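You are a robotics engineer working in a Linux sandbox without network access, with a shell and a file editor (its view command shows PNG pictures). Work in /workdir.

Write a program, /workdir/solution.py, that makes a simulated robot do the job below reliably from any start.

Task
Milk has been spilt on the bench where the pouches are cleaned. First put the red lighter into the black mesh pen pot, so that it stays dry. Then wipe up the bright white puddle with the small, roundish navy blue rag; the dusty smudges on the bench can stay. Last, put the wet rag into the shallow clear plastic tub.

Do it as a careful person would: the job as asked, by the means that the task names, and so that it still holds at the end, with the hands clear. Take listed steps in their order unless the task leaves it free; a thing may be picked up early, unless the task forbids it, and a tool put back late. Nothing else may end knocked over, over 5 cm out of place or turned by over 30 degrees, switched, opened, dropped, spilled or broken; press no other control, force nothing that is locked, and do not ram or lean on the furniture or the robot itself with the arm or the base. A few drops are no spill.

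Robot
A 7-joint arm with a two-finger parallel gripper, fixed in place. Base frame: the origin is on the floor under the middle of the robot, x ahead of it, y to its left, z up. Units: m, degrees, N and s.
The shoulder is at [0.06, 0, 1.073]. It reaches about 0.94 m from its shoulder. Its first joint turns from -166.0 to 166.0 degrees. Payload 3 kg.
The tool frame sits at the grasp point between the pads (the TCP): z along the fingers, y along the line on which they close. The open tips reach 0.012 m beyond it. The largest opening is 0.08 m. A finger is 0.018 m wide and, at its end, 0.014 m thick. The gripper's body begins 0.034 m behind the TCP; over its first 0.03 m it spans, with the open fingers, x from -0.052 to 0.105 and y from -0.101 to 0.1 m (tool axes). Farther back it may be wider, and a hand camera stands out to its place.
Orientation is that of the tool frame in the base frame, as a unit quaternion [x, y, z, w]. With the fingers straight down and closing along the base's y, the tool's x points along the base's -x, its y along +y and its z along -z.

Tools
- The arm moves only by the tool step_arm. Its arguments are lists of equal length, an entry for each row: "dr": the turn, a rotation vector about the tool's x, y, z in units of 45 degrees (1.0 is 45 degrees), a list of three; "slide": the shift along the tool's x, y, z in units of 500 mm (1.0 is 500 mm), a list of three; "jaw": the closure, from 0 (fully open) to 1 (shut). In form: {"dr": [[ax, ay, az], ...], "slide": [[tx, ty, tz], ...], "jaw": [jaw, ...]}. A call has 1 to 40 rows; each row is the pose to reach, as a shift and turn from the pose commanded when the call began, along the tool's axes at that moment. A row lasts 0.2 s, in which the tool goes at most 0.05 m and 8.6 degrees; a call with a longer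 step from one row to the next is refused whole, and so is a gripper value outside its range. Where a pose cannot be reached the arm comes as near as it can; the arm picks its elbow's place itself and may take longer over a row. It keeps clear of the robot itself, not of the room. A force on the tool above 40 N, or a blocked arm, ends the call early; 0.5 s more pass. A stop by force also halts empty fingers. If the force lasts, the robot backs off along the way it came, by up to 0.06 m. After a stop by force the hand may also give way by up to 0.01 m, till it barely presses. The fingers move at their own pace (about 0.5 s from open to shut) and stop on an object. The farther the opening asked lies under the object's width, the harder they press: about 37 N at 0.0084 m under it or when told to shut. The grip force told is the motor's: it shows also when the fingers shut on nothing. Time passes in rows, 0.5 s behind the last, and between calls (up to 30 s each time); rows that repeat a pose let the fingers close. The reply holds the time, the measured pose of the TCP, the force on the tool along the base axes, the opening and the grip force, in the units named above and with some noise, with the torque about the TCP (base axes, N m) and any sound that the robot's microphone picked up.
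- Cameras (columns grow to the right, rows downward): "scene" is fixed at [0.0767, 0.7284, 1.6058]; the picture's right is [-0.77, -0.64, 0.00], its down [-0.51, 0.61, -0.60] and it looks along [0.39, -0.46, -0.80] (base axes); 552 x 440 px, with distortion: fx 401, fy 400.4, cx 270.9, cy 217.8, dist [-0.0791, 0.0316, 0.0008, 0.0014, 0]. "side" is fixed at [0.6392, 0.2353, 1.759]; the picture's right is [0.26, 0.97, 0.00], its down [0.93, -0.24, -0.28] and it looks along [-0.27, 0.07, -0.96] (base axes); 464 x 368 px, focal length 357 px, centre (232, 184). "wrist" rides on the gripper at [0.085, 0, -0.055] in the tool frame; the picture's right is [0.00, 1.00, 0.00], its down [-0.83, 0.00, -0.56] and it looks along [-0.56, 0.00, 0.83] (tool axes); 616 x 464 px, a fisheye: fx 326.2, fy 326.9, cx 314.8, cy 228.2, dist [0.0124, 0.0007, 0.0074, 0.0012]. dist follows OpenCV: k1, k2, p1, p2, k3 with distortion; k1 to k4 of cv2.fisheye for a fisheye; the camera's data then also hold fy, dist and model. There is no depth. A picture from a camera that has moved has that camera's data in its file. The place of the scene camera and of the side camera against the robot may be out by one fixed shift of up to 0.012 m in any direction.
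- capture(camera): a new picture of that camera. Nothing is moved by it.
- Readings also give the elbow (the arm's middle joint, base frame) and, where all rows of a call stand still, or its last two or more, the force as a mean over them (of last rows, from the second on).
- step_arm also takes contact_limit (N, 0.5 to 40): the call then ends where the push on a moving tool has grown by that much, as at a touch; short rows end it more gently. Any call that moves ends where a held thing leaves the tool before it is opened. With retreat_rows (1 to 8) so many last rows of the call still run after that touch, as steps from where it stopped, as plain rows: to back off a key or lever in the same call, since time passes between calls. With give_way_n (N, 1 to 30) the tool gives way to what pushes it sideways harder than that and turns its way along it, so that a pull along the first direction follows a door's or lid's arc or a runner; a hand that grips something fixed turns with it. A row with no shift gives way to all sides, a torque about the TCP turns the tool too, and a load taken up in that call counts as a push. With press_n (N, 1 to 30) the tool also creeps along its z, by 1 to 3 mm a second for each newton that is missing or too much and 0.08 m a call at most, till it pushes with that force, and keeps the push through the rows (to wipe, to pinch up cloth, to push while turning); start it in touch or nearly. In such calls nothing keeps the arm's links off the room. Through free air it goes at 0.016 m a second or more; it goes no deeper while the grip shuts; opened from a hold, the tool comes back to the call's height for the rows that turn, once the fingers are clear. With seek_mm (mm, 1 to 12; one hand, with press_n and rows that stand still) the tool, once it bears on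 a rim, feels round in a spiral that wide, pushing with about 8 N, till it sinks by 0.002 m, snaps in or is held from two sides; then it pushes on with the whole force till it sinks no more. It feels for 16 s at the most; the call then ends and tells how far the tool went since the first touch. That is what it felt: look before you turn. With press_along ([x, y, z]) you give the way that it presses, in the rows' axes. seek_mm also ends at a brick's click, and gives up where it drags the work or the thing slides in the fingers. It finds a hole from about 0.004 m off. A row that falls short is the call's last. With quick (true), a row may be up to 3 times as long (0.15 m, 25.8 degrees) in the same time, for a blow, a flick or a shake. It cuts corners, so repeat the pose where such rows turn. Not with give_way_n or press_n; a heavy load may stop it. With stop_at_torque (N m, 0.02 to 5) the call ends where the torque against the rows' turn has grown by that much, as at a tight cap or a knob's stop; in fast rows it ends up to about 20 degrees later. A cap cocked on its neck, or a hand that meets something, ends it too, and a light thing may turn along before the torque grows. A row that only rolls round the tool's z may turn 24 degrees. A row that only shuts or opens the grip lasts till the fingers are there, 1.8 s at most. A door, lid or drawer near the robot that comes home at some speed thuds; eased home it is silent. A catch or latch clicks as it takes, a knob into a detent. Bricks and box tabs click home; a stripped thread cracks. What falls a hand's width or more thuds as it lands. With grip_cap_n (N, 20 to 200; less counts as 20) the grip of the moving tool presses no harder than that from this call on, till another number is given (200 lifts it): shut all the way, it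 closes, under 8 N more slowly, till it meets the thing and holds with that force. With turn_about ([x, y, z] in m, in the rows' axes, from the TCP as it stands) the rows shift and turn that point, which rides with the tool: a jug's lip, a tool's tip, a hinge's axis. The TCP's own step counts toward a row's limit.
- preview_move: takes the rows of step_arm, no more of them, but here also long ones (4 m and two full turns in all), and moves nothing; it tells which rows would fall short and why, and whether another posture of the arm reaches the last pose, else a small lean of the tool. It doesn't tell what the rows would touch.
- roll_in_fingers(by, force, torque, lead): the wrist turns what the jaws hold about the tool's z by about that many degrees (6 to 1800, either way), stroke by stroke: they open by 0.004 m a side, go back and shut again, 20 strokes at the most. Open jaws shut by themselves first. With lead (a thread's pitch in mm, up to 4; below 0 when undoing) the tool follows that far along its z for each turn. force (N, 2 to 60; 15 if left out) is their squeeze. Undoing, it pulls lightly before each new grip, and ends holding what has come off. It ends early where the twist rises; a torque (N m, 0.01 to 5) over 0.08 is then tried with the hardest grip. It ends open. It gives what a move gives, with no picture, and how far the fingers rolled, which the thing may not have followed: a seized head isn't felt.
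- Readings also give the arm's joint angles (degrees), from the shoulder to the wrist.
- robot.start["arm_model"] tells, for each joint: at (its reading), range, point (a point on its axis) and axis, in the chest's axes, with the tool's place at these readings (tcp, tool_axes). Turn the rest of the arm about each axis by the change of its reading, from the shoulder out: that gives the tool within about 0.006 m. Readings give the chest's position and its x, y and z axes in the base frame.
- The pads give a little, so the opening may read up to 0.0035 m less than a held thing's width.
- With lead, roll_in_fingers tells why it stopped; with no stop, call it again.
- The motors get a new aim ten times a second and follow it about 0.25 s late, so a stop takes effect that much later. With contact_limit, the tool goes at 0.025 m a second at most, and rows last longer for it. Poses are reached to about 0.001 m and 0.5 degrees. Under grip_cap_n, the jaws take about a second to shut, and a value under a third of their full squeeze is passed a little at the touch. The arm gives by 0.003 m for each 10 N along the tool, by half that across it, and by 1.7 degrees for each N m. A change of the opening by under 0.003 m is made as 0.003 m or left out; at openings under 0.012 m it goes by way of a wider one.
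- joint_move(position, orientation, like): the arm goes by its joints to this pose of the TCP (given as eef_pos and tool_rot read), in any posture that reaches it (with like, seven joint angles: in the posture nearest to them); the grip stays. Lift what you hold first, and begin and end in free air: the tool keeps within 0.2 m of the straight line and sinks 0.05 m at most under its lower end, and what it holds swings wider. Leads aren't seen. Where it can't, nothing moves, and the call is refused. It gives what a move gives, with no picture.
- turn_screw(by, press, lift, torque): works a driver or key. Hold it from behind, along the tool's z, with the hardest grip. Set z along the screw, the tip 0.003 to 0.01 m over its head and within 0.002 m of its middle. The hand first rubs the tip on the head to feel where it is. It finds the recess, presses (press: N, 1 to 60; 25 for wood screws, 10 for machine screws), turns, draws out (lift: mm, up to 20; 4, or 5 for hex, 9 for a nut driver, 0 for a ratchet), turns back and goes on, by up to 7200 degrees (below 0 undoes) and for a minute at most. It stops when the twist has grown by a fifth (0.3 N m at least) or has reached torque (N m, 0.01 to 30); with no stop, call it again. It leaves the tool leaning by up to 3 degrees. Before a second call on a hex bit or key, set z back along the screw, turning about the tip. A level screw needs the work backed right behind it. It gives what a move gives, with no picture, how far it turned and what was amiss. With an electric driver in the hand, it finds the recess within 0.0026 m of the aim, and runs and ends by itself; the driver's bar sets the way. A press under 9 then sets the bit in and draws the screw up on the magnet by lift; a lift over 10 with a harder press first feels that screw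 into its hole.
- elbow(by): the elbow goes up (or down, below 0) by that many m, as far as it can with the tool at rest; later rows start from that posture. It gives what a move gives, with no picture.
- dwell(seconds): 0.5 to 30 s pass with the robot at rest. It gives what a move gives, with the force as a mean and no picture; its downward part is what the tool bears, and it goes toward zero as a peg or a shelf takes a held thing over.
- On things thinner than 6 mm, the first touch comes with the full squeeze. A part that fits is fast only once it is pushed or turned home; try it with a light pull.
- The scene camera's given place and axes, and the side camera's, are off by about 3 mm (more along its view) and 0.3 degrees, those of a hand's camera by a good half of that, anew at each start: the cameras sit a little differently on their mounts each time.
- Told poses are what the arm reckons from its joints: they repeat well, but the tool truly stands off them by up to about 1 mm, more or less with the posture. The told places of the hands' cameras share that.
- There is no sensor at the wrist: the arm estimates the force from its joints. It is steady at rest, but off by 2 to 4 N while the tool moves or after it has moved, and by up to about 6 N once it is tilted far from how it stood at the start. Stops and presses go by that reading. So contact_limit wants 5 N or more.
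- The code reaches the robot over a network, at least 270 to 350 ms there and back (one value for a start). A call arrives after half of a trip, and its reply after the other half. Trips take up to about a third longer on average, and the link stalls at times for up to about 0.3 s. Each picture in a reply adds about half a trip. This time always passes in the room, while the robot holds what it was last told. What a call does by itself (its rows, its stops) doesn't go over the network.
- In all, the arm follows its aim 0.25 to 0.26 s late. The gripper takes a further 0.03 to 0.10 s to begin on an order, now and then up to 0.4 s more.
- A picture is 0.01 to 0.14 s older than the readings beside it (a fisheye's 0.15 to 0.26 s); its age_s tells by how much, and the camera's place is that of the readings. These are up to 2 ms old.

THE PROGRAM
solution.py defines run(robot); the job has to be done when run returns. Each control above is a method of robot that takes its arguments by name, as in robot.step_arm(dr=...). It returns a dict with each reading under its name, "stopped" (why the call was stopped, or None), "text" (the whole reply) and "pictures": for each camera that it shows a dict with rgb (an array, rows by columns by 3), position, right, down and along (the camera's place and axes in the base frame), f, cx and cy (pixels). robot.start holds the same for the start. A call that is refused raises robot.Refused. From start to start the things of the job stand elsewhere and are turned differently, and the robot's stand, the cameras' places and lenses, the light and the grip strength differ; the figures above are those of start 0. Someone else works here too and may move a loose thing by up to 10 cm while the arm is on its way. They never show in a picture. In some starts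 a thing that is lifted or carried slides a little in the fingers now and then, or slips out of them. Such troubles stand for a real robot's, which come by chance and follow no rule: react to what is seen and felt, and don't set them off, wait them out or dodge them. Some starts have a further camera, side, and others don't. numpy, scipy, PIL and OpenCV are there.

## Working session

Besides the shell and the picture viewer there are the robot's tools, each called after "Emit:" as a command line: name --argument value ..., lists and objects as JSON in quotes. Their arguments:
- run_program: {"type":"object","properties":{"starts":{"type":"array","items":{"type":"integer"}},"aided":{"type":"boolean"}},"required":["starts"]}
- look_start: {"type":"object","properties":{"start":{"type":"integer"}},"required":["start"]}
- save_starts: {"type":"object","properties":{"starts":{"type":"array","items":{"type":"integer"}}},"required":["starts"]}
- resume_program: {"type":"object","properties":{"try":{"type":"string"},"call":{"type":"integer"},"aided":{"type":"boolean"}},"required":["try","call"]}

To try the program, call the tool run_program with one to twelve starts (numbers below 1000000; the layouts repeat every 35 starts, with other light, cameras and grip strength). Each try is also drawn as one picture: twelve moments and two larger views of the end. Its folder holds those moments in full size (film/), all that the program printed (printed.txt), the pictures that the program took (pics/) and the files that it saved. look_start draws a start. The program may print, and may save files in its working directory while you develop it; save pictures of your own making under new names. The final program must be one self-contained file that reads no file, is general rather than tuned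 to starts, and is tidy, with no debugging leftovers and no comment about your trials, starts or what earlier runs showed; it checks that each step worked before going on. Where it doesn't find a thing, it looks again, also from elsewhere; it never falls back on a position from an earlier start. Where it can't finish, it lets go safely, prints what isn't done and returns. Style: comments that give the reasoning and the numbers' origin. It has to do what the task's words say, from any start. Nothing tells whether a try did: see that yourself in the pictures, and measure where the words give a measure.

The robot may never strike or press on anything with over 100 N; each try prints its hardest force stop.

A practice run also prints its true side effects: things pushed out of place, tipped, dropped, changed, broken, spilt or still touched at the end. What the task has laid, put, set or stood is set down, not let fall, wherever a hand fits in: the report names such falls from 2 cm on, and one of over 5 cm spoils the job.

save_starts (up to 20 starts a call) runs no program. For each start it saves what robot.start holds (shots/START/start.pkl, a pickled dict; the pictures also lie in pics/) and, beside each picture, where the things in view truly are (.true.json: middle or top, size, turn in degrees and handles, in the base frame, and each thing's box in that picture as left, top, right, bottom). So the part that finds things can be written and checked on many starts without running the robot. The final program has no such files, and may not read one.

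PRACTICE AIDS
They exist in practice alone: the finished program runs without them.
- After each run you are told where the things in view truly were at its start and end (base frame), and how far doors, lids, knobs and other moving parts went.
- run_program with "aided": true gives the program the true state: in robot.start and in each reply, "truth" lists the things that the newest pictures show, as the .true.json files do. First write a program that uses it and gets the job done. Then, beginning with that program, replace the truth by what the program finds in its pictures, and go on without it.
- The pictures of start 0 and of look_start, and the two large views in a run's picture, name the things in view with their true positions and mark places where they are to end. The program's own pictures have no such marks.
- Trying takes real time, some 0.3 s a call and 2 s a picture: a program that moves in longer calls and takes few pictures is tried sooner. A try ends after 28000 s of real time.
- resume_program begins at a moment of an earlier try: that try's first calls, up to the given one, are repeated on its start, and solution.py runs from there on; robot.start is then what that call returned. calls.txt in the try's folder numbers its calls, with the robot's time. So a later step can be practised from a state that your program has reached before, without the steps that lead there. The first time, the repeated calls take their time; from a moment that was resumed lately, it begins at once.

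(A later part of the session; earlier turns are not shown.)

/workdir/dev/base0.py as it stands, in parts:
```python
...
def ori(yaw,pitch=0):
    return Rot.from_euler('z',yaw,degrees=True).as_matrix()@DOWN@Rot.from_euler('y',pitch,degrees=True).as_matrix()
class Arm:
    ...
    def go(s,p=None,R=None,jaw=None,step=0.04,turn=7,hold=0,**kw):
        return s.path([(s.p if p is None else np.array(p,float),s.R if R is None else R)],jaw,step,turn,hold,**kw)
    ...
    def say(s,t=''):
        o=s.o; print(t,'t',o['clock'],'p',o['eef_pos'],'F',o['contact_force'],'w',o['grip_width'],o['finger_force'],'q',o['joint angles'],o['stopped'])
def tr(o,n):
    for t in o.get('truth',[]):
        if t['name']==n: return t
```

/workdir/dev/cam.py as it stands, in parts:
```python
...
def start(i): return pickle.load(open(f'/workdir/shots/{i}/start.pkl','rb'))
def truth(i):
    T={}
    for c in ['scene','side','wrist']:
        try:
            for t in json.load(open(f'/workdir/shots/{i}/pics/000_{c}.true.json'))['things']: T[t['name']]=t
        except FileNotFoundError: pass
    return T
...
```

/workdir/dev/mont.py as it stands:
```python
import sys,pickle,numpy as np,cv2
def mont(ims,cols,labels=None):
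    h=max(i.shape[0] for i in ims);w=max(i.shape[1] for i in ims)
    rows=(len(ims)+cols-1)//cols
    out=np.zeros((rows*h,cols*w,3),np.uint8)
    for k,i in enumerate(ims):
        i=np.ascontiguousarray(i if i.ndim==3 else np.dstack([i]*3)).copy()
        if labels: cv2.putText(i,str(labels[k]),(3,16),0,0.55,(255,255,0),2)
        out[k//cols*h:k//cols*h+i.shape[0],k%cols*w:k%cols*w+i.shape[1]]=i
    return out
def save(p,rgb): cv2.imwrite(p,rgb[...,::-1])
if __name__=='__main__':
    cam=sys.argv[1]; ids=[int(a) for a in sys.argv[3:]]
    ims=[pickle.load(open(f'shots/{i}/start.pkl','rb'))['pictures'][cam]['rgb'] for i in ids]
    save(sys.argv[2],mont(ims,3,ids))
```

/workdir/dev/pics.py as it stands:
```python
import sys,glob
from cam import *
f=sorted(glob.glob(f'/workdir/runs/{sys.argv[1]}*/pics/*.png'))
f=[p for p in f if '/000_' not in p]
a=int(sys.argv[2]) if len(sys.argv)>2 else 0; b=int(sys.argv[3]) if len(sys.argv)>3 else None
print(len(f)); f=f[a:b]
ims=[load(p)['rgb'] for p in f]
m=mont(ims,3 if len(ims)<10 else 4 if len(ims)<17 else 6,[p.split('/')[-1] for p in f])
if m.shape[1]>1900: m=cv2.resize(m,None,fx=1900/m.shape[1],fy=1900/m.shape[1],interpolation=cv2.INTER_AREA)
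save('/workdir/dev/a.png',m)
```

Emit:
resume_program --try "003_start0" --call 26 --aided true

```text
start 0: the program ran to its end; ended at 85 s after 18 calls; force stops 0; side effects: none; picture: runs/005_start0/film.png
truly, at the start (base frame, m): gas lighter middle [0.366, 0.572, 0.766], turned -165.0 degrees; pen pot middle [0.479, 0.381, 0.809], turned 44.0 degrees; navy wiping rag middle [0.525, 0.543, 0.761], its own corners [[0.46, 0.506, 0.761], [0.504, 0.468, 0.761], [0.603, 0.532, 0.761], [0.524, 0.618, 0.761]], 100% lying open; clear plastic tub middle [0.66, 0.185, 0.782], turned -142.0 degrees
truly, at the end (base frame, m): gas lighter middle [0.478, 0.38, 0.795], turned 176.0 degrees; pen pot middle [0.479, 0.381, 0.809], turned 44.0 degrees; navy wiping rag middle [0.655, 0.184, 0.775], its own corners [[0.654, 0.137, 0.769], [0.634, 0.181, 0.766], [0.711, 0.218, 0.779], [0.638, 0.178, 0.765]], 48% lying open; clear plastic tub middle [0.66, 0.185, 0.782], turned -142.0 degrees; wooden toggle middle [0.742, 0.106, 0.762], turned -45.0 degrees; small toothbrush for seams middle [0.728, 0.064, 0.764], turned -45.0 degrees; slim red pouch middle [0.813, 0.399, 0.818]; lighter key middle [0.506, 0.384, 0.771], slid to -0.0 (shut 0.0, open 0.005); slim red pouch middle [0.813, 0.399, 0.779]; deep teal pouch middle [0.718, 0.481, 0.87]; tailor's chalk middle [0.464, 0.465, 0.763], turned 35.0 degrees; tape roll on its spool middle [0.998, 0.041, 0.842], turned 172.0 degrees; shallow teal pouch middle [0.755, 0.555, 0.82]; tape dispenser middle [1.022, 0.026, 0.805], turned -45.0 degrees; teal plastic cup middle [1.027, -0.01, 0.831], turned -45.0 degrees; slim red pouch middle [0.745, 0.584, 0.778]
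truly, parts that move: lighter key slides from 0 (shut) to 5 (open) mm: -0 at the start, -0 to -0 on the way, -0 at the end
2], [0.099, 0.689, 0.761]], 'lies_open': 0.68} 43
 t 66.0 p [0.2964, 0.5616, 0.7755] F [-1.2, 2.7, 5.3] w 0.003 13.6 q [50.8, 38.9, 15.9, 112.3, -19.6, 30.8, 29.9] None
    {'name': 'navy wiping rag', 'centre': [0.282, 0.567, 0.764], 'corners': [[0.334, 0.627, 0.769], [0.295, 0.633, 0.761], [0.225, 0.544, 0.761], [0.287, 0.505, 0.771]], 'top_z': 0.782, 'own_corners': [[0.271, 0.508, 0.762], [0.258, 0.562, 0.761], [0.334, 0.627, 0.769], [0.228, 0.583, 0.761]], 'lies_open': 0.66} 70
    {'name': 'navy wiping rag', 'centre': [0.299, 0.556, 0.857], 'corners': [[0.354, 0.605, 0.858], [0.323, 0.612, 0.836], [0.267, 0.506, 0.85], [0.31, 0.508, 0.87]], 'top_z': 0.888, 'own_corners': [[0.313, 0.512, 0.851], [0.279, 0.55, 0.829], [0.354, 0.605, 0.858], [0.273, 0.548, 0.813]], 'lies_open': 0.36} 85
    {'name': 'navy wiping rag', 'centre': [0.66, 0.18, 0.865], 'corners': [[0.724, 0.216, 0.866], [0.695, 0.229, 0.845], [0.617, 0.139, 0.859], [0.66, 0.131, 0.879]], 'top_z': 0.896, 'own_corners': [[0.663, 0.133, 0.859], [0.64, 0.179, 0.837], [0.724, 0.216, 0.866], [0.634, 0.177, 0.821]], 'lies_open': 0.34} 115
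    {'name': 'navy wiping rag', 'centre': [0.656, 0.184, 0.796], 'corners': [[0.712, 0.219, 0.806], [0.683, 0.242, 0.783], [0.608, 0.159, 0.771], [0.648, 0.132, 0.805]], 'top_z': 0.824, 'own_corners': [[0.651, 0.135, 0.785], [0.637, 0.184, 0.768], [0.709, 0.231, 0.809], [0.639, 0.178, 0.765]], 'lies_open': 0.39} 133
 t 79.4 p [0.6591, 0.1854, 0.7902] F [0.9, 0.3, -0.6] w 0.003 13.6 q [14.4, 37.9, 2.8, 108.6, -3.7, 33.7, -18.3] None
    {'name': 'navy wiping rag', 'centre': [0.656, 0.185, 0.775], 'corners': [[0.715, 0.211, 0.771], [0.682, 0.243, 0.772], [0.597, 0.168, 0.773], [0.655, 0.138, 0.786]], 'top_z': 0.797, 'own_corners': [[0.656, 0.139, 0.769], [0.634, 0.181, 0.768], [0.711, 0.218, 0.78], [0.638, 0.178, 0.765]], 'lies_open': 0.47} 149
    {'name': 'navy wiping rag', 'centre': [0.655, 0.184, 0.775], 'corners': [[0.716, 0.199, 0.77], [0.683, 0.242, 0.771], [0.596, 0.169, 0.773], [0.651, 0.135, 0.785]], 'top_z': 0.797, 'own_corners': [[0.654, 0.137, 0.769], [0.634, 0.181, 0.766], [0.711, 0.218, 0.779], [0.638, 0.178, 0.765]], 'lies_open': 0.48} 169
    {'name': 'navy wiping rag', 'centre': [0.655, 0.184, 0.775], 'corners': [[0.716, 0.199, 0.77], [0.683, 0.242, 0.771], [0.596, 0.169, 0.773], [0.651, 0.135, 0.785]], 'top_z': 0.797, 'own_corners': [[0.654, 0.137, 0.769], [0.634, 0.181, 0.766], [0.711, 0.218, 0.779], [0.638, 0.178, 0.765]], 'lies_open': 0.48} 173
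```

```bash
cd /workdir; python3 dev/pics.py 005 1
```

```text
9
```

View /workdir/dev/a.png

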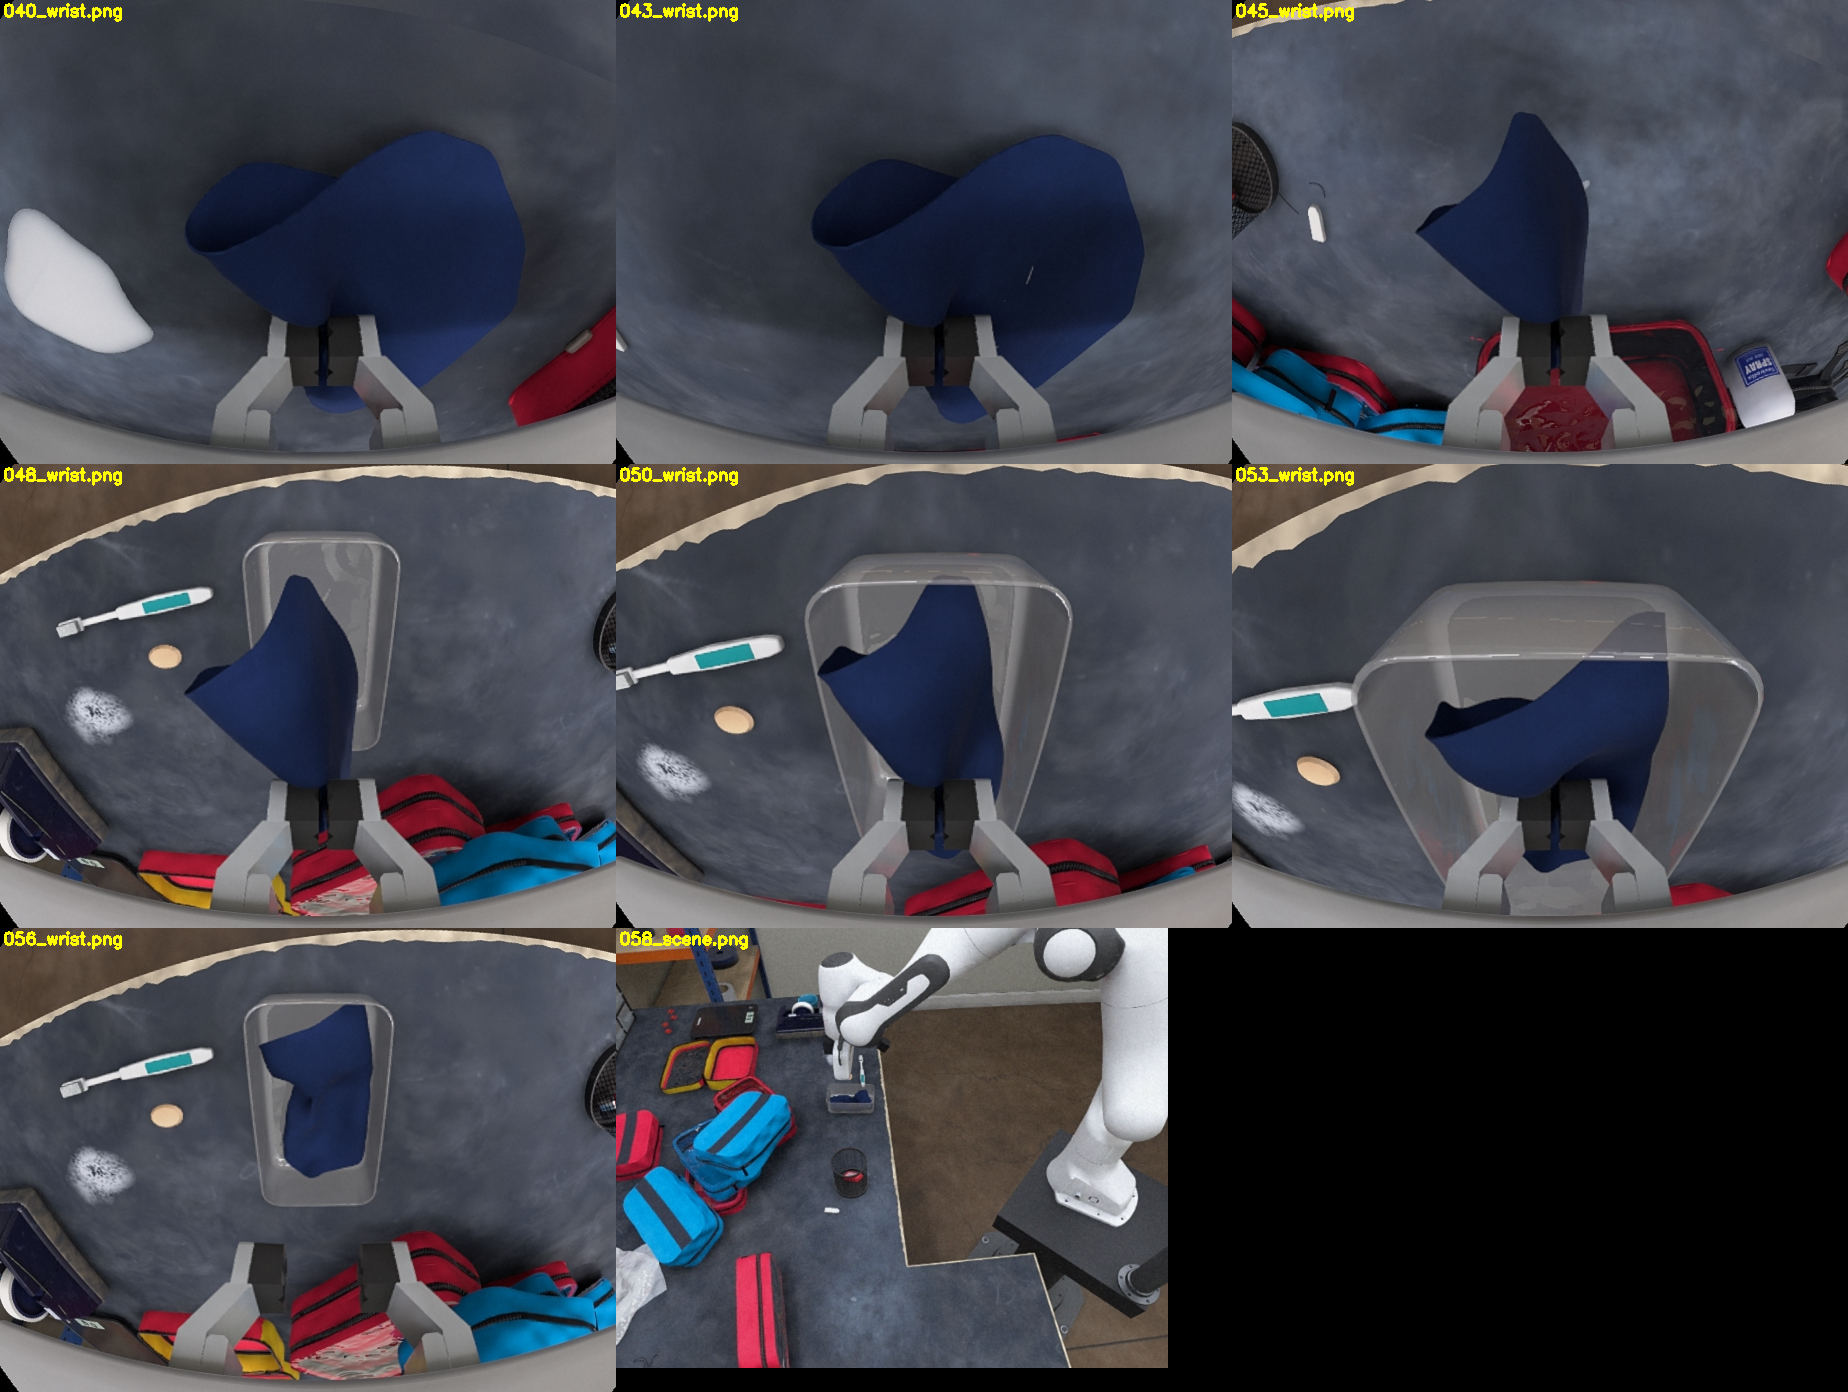

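```bash
cd /workdir/dev; python3 -c "
from cam import *
def pol(p): return (round(float(np.hypot(p[0]-.06,p[1])),2),round(float(np.degrees(np.arctan2(p[1],p[0]-.06)))))
for i in range(20):
    s=start(i);T=truth(i);o=[]
    for k in ('scene','side'):
        c=s['pictures'][k]; p=c['position']+c['along']*(0.76-c['position'][2])/c['along'][2]; o.append(pol(p))
    print(i,o,[pol(T[n]['centre']) for n in ('gas lighter','pen pot','navy wiping rag','clear plastic tub')], s['pictures']['wrist']['f'],s['pictures']['wrist']['along'])
"
cd ..; cat dev/base0.py - > solution.py <<'E'
def run(robot):
    a=Arm(robot)
    c=robot.start['pictures']['scene']; p=c['position']+c['along']*(0.76-c['position'][2])/c['along'][2]
    b0=np.degrees(np.arctan2(p[1],p[0]-.06))
    def at(b,r,z): return np.array([.06+r*np.cos(np.radians(b)),r*np.sin(np.radians(b)),z])
    a.go(at(b0,0.45,1.1),ori(b0+70,10))
    for db,r,pt in ((25,0.45,22),(0,0.45,22),(-27,0.45,22),(-24,0.78,36),(0,0.78,36),(22,0.76,36)):
        a.go(at(b0+db,r,1.04),ori(b0+db+180,pt),hold=1); a.say(); robot.capture(camera='wrist')
E
```

```text
0 [(0.49, 29), (0.43, 46)] [(0.65, 62), (0.57, 42), (0.71, 49), (0.63, 17)] 326.2 [ 5.632e-01 -3.000e-04 -8.264e-01]
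1 [(0.49, 55), (0.42, 52)] [(0.54, 75), (0.52, 53), (0.71, 49), (0.64, 27)] 326.2 [ 0.5621 -0.001  -0.8271]
2 [(0.61, 59), (0.62, 43)] [(0.67, 61), (0.62, 47), (0.81, 49), (0.73, 25)] 326.2 [ 5.633e-01  5.000e-04 -8.262e-01]
3 [(0.53, 42), (0.64, 39)] [(0.67, 52), (0.67, 37), (0.81, 45), (0.73, 20)] 326.2 [ 5.615e-01 -5.000e-04 -8.275e-01]
4 [(0.41, 53), (0.57, 53)] [(0.75, 60), (0.66, 45), (0.82, 52), (0.71, 29)] 326.2 [ 0.5624  0.001  -0.8269]
5 [(0.34, 54), (0.46, 51)] [(0.71, 69), (0.52, 50), (0.72, 53), (0.61, 27)] 326.2 [ 0.5629  0.0016 -0.8265]
6 [(0.62, 59), (0.53, 35)] [(0.66, 54), (0.59, 41), (0.81, 45), (0.71, 26)] 326.2 [ 5.613e-01 -3.000e-04 -8.276e-01]
7 [(0.38, 51), (0.44, 37)] [(0.72, 52), (0.7, 26), (0.81, 45), (0.73, 16)] 326.2 [ 5.614e-01  8.000e-04 -8.276e-01]
8 [(0.71, 56), (0.51, 46)] [(0.65, 63), (0.58, 25), (0.77, 49), (0.75, 22)] 326.2 [ 0.5644  0.0009 -0.8255]
9 [(0.58, 71), (0.53, 37)] [(0.69, 52), (0.54, 47), (0.76, 45), (0.69, 33)] 326.2 [ 5.629e-01  5.000e-04 -8.265e-01]
10 [(0.7, 33), (0.57, 47)] [(0.6, 60), (0.62, 40), (0.81, 45), (0.75, 30)] 326.2 [ 5.650e-01 -5.000e-04 -8.251e-01]
11 [(0.4, 47), (0.53, 61)] [(0.72, 57), (0.6, 49), (0.76, 45), (0.64, 30)] 326.2 [ 0.5637 -0.0029 -0.826 ]
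12 [(0.67, 57), (0.49, 43)] [(0.69, 60), (0.66, 42), (0.81, 49), (0.69, 22)] 326.2 [ 5.623e-01 -5.000e-04 -8.269e-01]
13 [(0.52, 41), (0.57, 43)] [(0.63, 70), (0.64, 36), (0.77, 53), (0.78, 18)] 326.2 [ 0.5601  0.0013 -0.8285]
14 [(0.5, 71), (0.54, 57)] [(0.56, 60), (0.5, 42), (0.71, 45), (0.66, 29)] 326.2 [ 5.648e-01  5.000e-04 -8.253e-01]
15 [(0.36, 36), (0.59, 39)] [(0.76, 57), (0.6, 33), (0.81, 49), (0.75, 25)] 326.2 [ 5.620e-01  6.000e-04 -8.272e-01]
16 [(0.54, 50), (0.57, 48)] [(0.73, 63), (0.6, 42), (0.76, 49), (0.74, 30)] 326.2 [ 0.5616  0.0026 -0.8274]
17 [(0.46, 63), (0.46, 44)] [(0.6, 56), (0.52, 40), (0.71, 45), (0.67, 29)] 326.2 [ 5.617e-01 -2.000e-04 -8.273e-01]
18 [(0.34, 33), (0.52, 46)] [(0.61, 58), (0.56, 46), (0.76, 45), (0.73, 26)] 326.2 [ 0.5627  0.0023 -0.8267]
19 [(0.55, 70), (0.65, 58)] [(0.65, 67), (0.66, 44), (0.82, 52), (0.81, 42)] 326.2 [ 0.5618  0.0011 -0.8273]
```

Emit:
run_program --starts '[0,5]'

```text
start 0: the program ran to its end; ended at 27 s after 13 calls; force stops 0; side effects: none; picture: runs/006_start0/film.png
truly, at the start (base frame, m): gas lighter middle [0.366, 0.572, 0.766], turned -165.0 degrees; pen pot middle [0.479, 0.381, 0.809], turned 44.0 degrees; navy wiping rag middle [0.525, 0.543, 0.761], its own corners [[0.46, 0.506, 0.761], [0.504, 0.468, 0.761], [0.603, 0.532, 0.761], [0.524, 0.618, 0.761]], 100% lying open; clear plastic tub middle [0.66, 0.185, 0.782], turned -142.0 degrees
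truly, at the end (base frame, m): gas lighter middle [0.366, 0.572, 0.766], turned -165.0 degrees; pen pot middle [0.479, 0.381, 0.809], turned 44.0 degrees; navy wiping rag middle [0.525, 0.543, 0.761], its own corners [[0.46, 0.506, 0.761], [0.504, 0.468, 0.761], [0.603, 0.532, 0.761], [0.524, 0.618, 0.761]], 100% lying open; clear plastic tub middle [0.66, 0.185, 0.782], turned -142.0 degrees; deep teal pouch middle [0.718, 0.481, 0.87]; black-lined red pouch middle [0.38, 0.723, 0.828]; lighter key middle [0.399, 0.587, 0.766], slid to -0.0 (shut 0.0, open 0.005); narrow teal pouch middle [0.707, 0.718, 0.81]; shallow teal pouch middle [0.755, 0.555, 0.82]; tailor's chalk middle [0.464, 0.465, 0.763], turned 35.0 degrees; slim red pouch middle [0.745, 0.584, 0.778]; slim red pouch middle [0.813, 0.399, 0.818]; slim red pouch middle [0.813, 0.399, 0.779]; spray head middle [0.264, 0.912, 0.912], turned 93.0 degrees; curl of cut thread middle [0.514, 0.933, 0.761]; lid middle [0.891, 0.841, 0.923], turned -45.0 degrees
truly, parts that move: lighter key slides from 0 (shut) to 5 (open) mm: -0 at the start, -0 to -0 on the way, -0 at the end
 t 8.8 p [0.3256, 0.3646, 1.0408] F [0.4, -1.2, -2.3] w 0.08 0.2 q [65.5, -23.6, -12.6, 155.0, -10.6, 26.4, -172.1] None
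 t 11.6 p [0.4539, 0.2175, 1.0395] F [0.4, 0.1, -0.8] w 0.08 0.0 q [48.4, -24.6, -21.3, 155.0, -17.1, 26.9, -168.4] None
 t 14.5 p [0.5084, 0.0152, 1.0408] F [-0.4, -0.5, 0.2] w 0.08 0.0 q [28.5, -26.4, -29.0, 154.9, -25.4, 28.1, -161.6] None
 t 18.7 p [0.8375, 0.0696, 1.0406] F [0.2, -0.6, -2.0] w 0.08 0.0 q [27.0, 31.8, -24.5, 94.7, 27.2, 21.4, -197.5] None
 t 23.0 p [0.7421, 0.3776, 1.0397] F [-0.2, -1.5, -1.1] w 0.08 0.1 q [44.1, 30.2, -16.6, 95.6, 18.9, 19.8, -192.4] None
 t 26.3 p [0.539, 0.5908, 1.0401] F [-0.6, -0.8, -1.5] w 0.08 0.1 q [62.3, 26.3, -12.0, 101.1, 13.6, 17.5, -189.1] None

start 5: the program ran to its end; ended at 25 s after 13 calls; force stops 0; side effects: none; picture: runs/006_start5/film.png
truly, at the start (base frame, m): gas lighter middle [0.312, 0.661, 0.766], turned 162.0 degrees; pen pot middle [0.397, 0.402, 0.809], turned 46.0 degrees; navy wiping rag middle [0.489, 0.578, 0.761], its own corners [[0.425, 0.542, 0.761], [0.468, 0.504, 0.761], [0.567, 0.567, 0.761], [0.488, 0.654, 0.761]], 100% lying open; clear plastic tub middle [0.607, 0.276, 0.782], turned 101.0 degrees; small toothbrush for seams middle [0.692, 0.1, 0.764], turned -45.0 degrees; wooden toggle middle [0.707, 0.142, 0.762], turned -45.0 degrees
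truly, at the end (base frame, m): gas lighter middle [0.312, 0.661, 0.766], turned 162.0 degrees; pen pot middle [0.397, 0.402, 0.809], turned 46.0 degrees; navy wiping rag middle [0.489, 0.578, 0.761], its own corners [[0.425, 0.542, 0.761], [0.468, 0.504, 0.761], [0.567, 0.567, 0.761], [0.488, 0.654, 0.761]], 100% lying open; clear plastic tub middle [0.607, 0.276, 0.782], turned 101.0 degrees; spray head middle [0.228, 0.948, 0.912], turned 93.0 degrees; black-lined red pouch middle [0.344, 0.759, 0.828]; spray bottle middle [0.229, 0.933, 0.823], turned 93.0 degrees; lighter key middle [0.348, 0.656, 0.766], slid to -0.0 (shut 0.0, open 0.005); grey-lined red pouch middle [-0.008, 0.851, 0.847]; cord end middle [0.052, 0.813, 0.762], turned 22.0 degrees; grey-lined red pouch middle [-0.007, 0.866, 0.79]; tailor's chalk middle [0.429, 0.5, 0.763], turned 35.0 degrees; curl of cut thread middle [0.478, 0.969, 0.761]
truly, parts that move: lighter key slides from 0 (shut) to 5 (open) mm: -0 at the start, -0 to -0 on the way, -0 at the end; spray trigger turns from 0 (shut) to 20 (open) degrees: -0 at the start, -0 to -0 on the way, -0 at the end
 t 9.4 p [0.1432, 0.4425, 1.0396] F [-0.5, 1.3, 0.2] w 0.0801 0.0 q [92.7, -23.8, -14.6, 155.3, -12.5, 26.2, -170.9] None
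 t 11.9 p [0.3227, 0.3653, 1.0402] F [-1.1, 0.2, 0.6] w 0.0801 0.0 q [74.8, -24.8, -22.4, 154.9, -18.7, 27.3, -166.4] None
 t 14.6 p [0.4606, 0.2064, 1.0406] F [-0.1, 0.1, 0.7] w 0.0801 0.0 q [55.5, -26.3, -30.7, 154.4, -25.8, 28.4, -162.1] None
 t 18.1 p [0.7331, 0.3939, 1.0393] F [0.7, -0.2, 0.2] w 0.0801 0.0 q [53.0, 32.0, -25.4, 94.7, 28.3, 21.9, -198.3] None
 t 21.4 p [0.5158, 0.6343, 1.0398] F [-0.5, 1.0, -1.4] w 0.0801 0.1 q [73.3, 31.3, -21.2, 94.8, 23.3, 21.0, -194.9] None
 t 24.7 p [0.24, 0.738, 1.0396] F [-1.3, 1.8, 0.8] w 0.0801 0.1 q [90.9, 26.6, -15.4, 101.3, 15.8, 17.2, -190.4] None
```

```bash
cd /workdir; ls runs; python3 dev/pics.py 007
```

```text
002_start0
003_start0
004_start0
005_start0
006_start0
006_start5
0Traceback (most recent call last):
  File "/workdir/dev/pics.py", line 8, in <module>
    m=mont(ims,3 if len(ims)<10 else 4 if len(ims)<17 else 6,[p.split('/')[-1] for p in f])
  File "/workdir/dev/mont.py", line 3, in mont
    h=max(i.shape[0] for i in ims);w=max(i.shape[1] for i in ims)
ValueError: max() iterable argument is empty
```

View /workdir/dev/a.png

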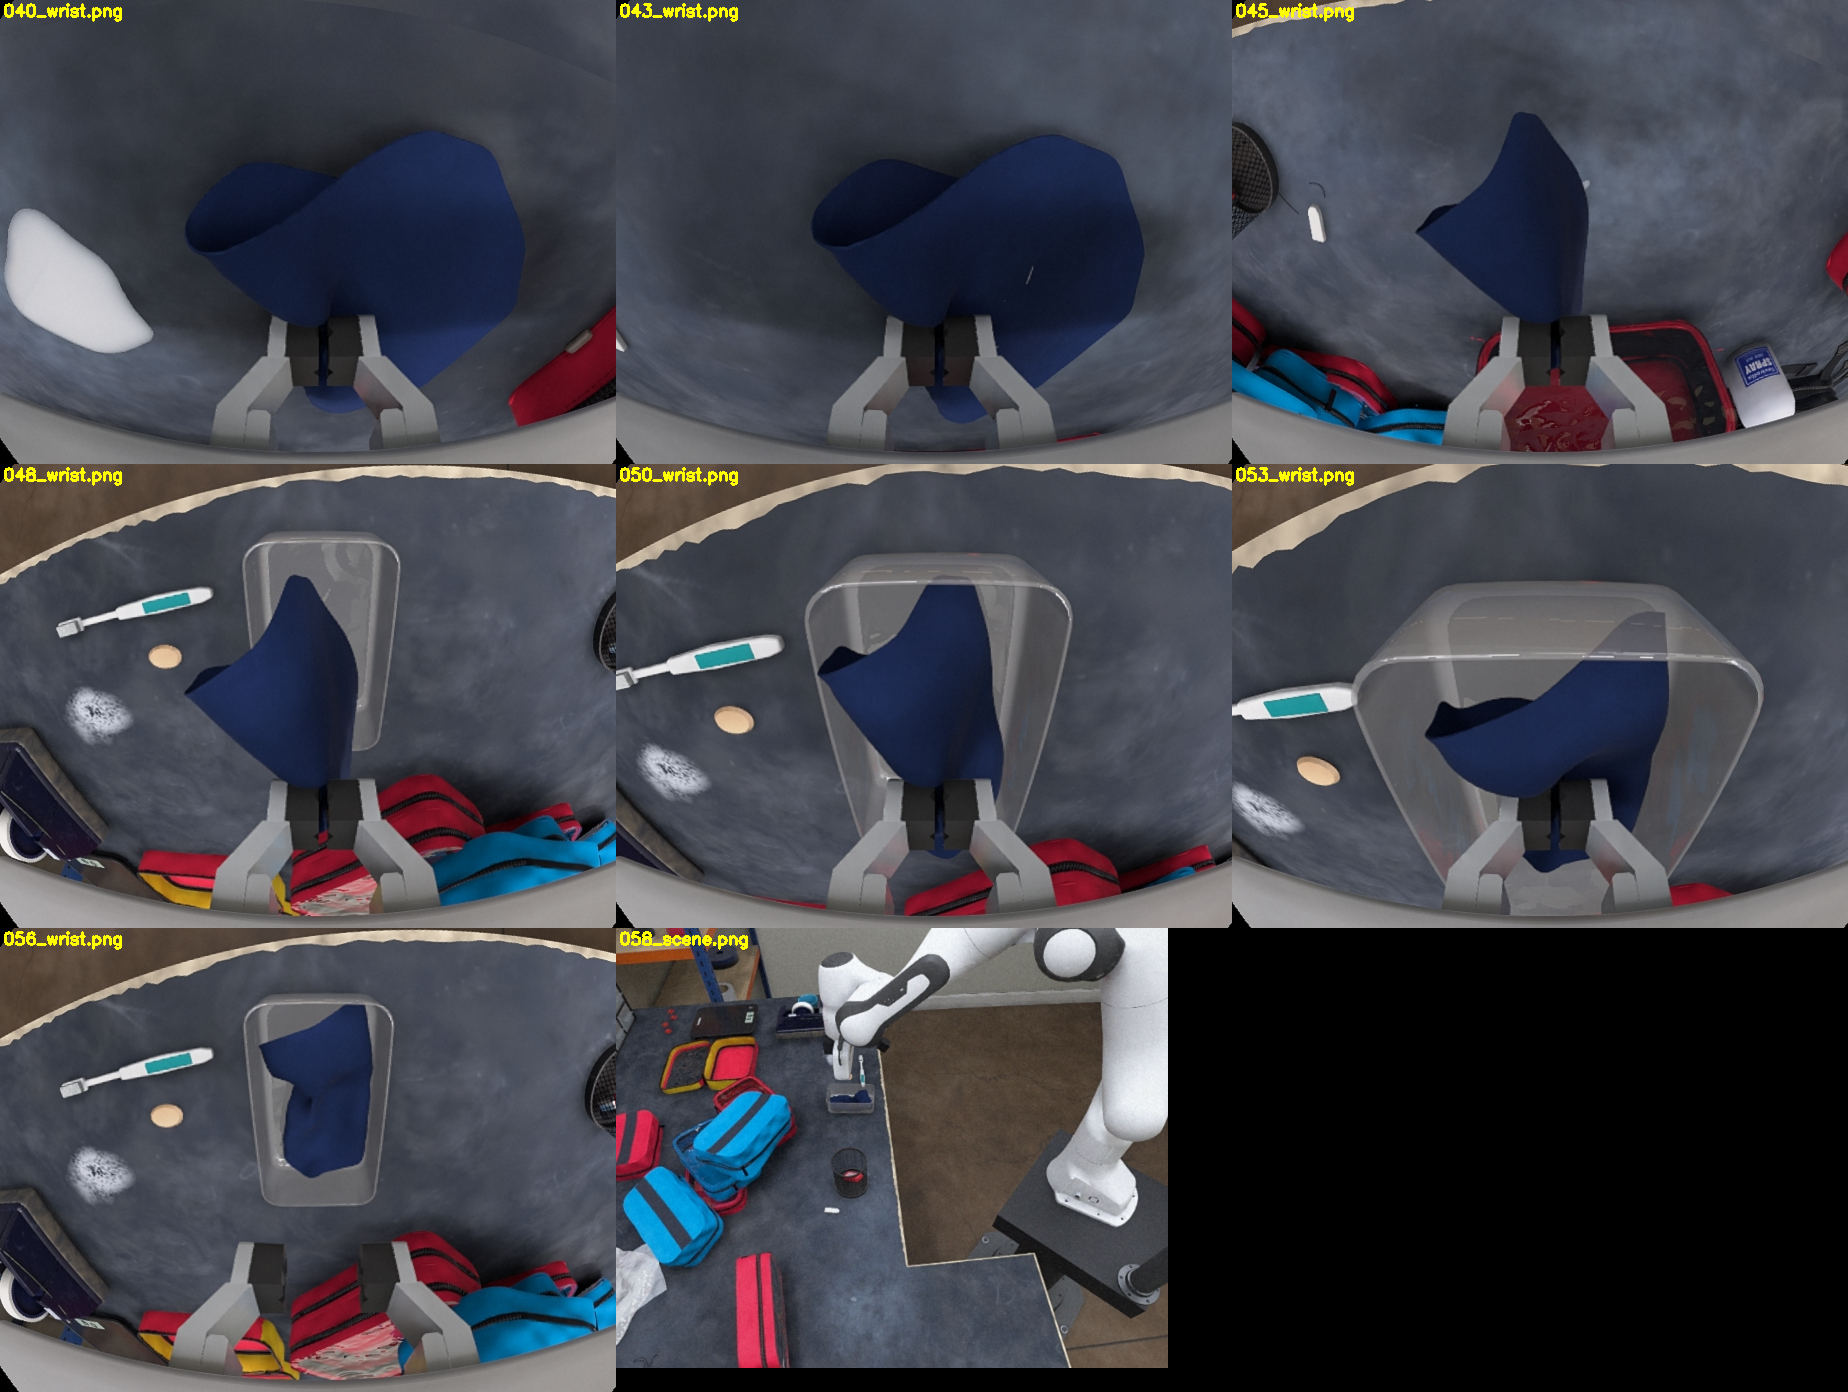

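```bash
cd /workdir; python3 dev/pics.py 006_start5
```

```text
6
```

View /workdir/dev/a.png

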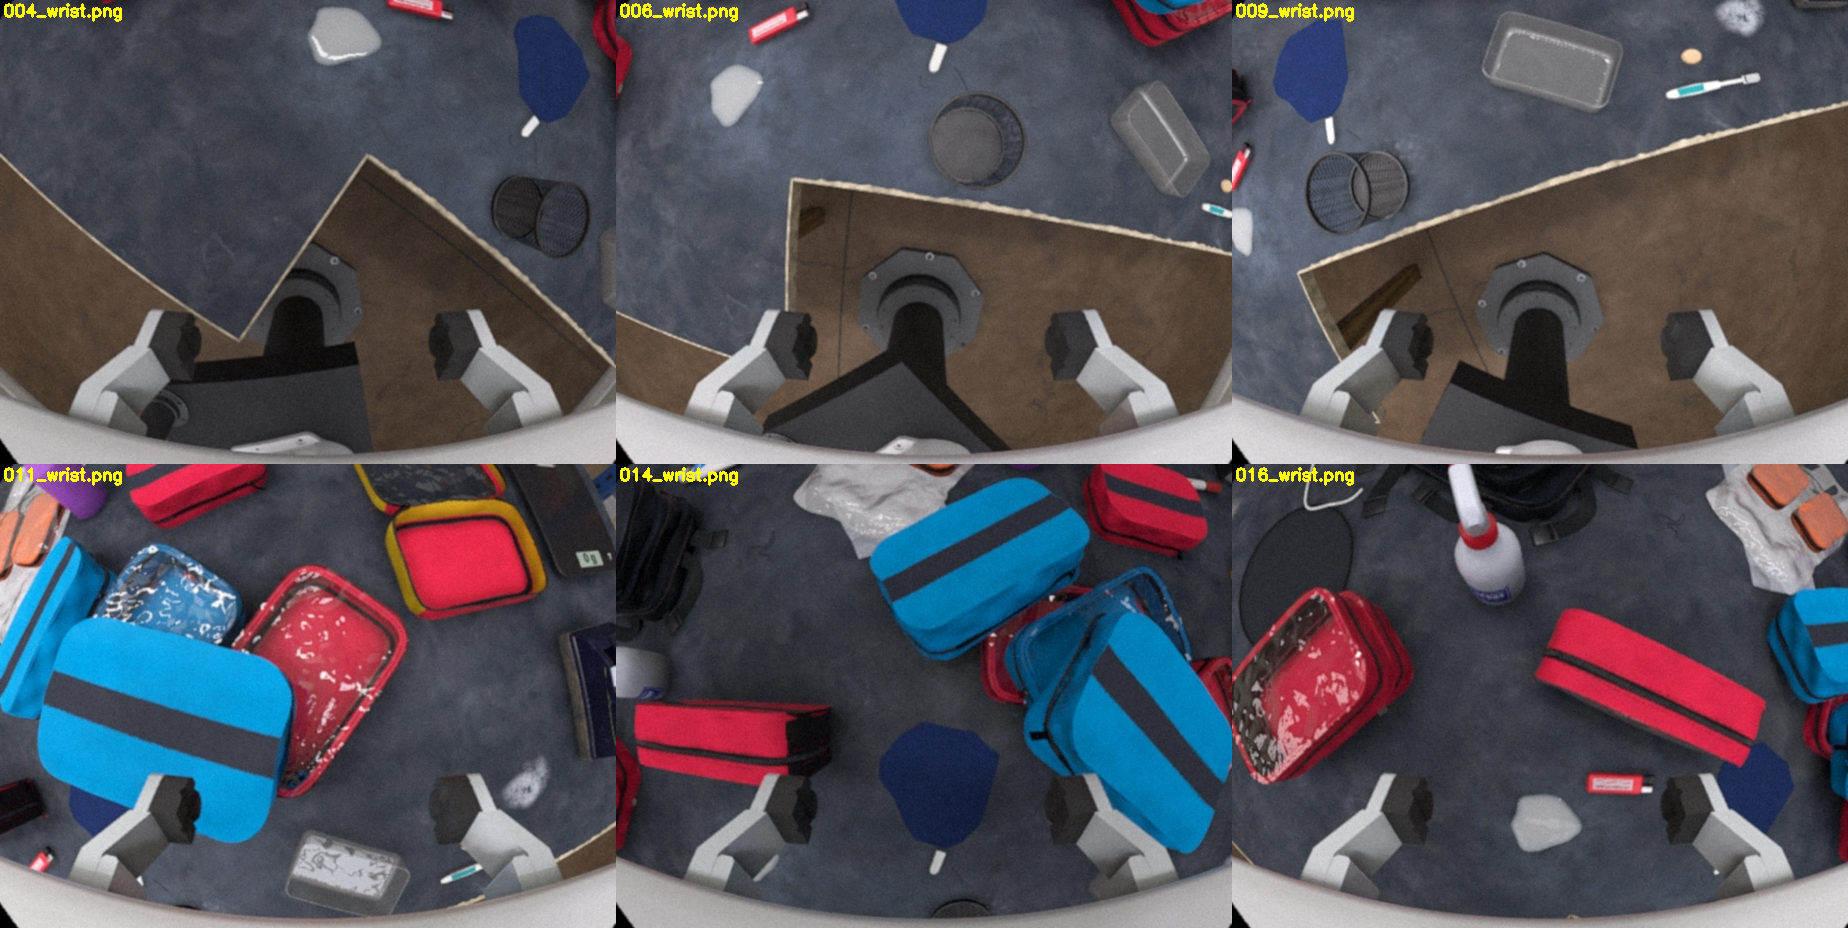

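```bash
cd /workdir; cat dev/base0.py - > solution.py <<'E'
def run(robot):
    a=Arm(robot)
    p=tr(robot.start,'navy wiping rag')['centre']
    b0=np.degrees(np.arctan2(p[1],p[0]-.06)); r0=np.hypot(p[0]-.06,p[1])
    def at(b,r,z): return np.array([.06+r*np.cos(np.radians(b)),r*np.sin(np.radians(b)),z])
    a.go(at(b0+10,0.48,1.1),ori(b0+80,10))
    out=[]
    for db,r,pt in ((22,-.25,34),(0,-.25,34),(-25,-.25,34),(-22,-.05,27),(0,-.05,27),(20,-.05,27)):
        P=at(b0+db,r0+r,1.06)
        a.go(P,ori(b0+db+180,pt),hold=1); o=robot.capture(camera='wrist'); out.append((o['pictures']['wrist'],o['truth'],a.o))
        if np.linalg.norm(P-a.p)>0.005: a.say('short')
    pickle.dump((robot.start,out),open('survey.pkl','wb'))
E
```

```text
(no output)
```

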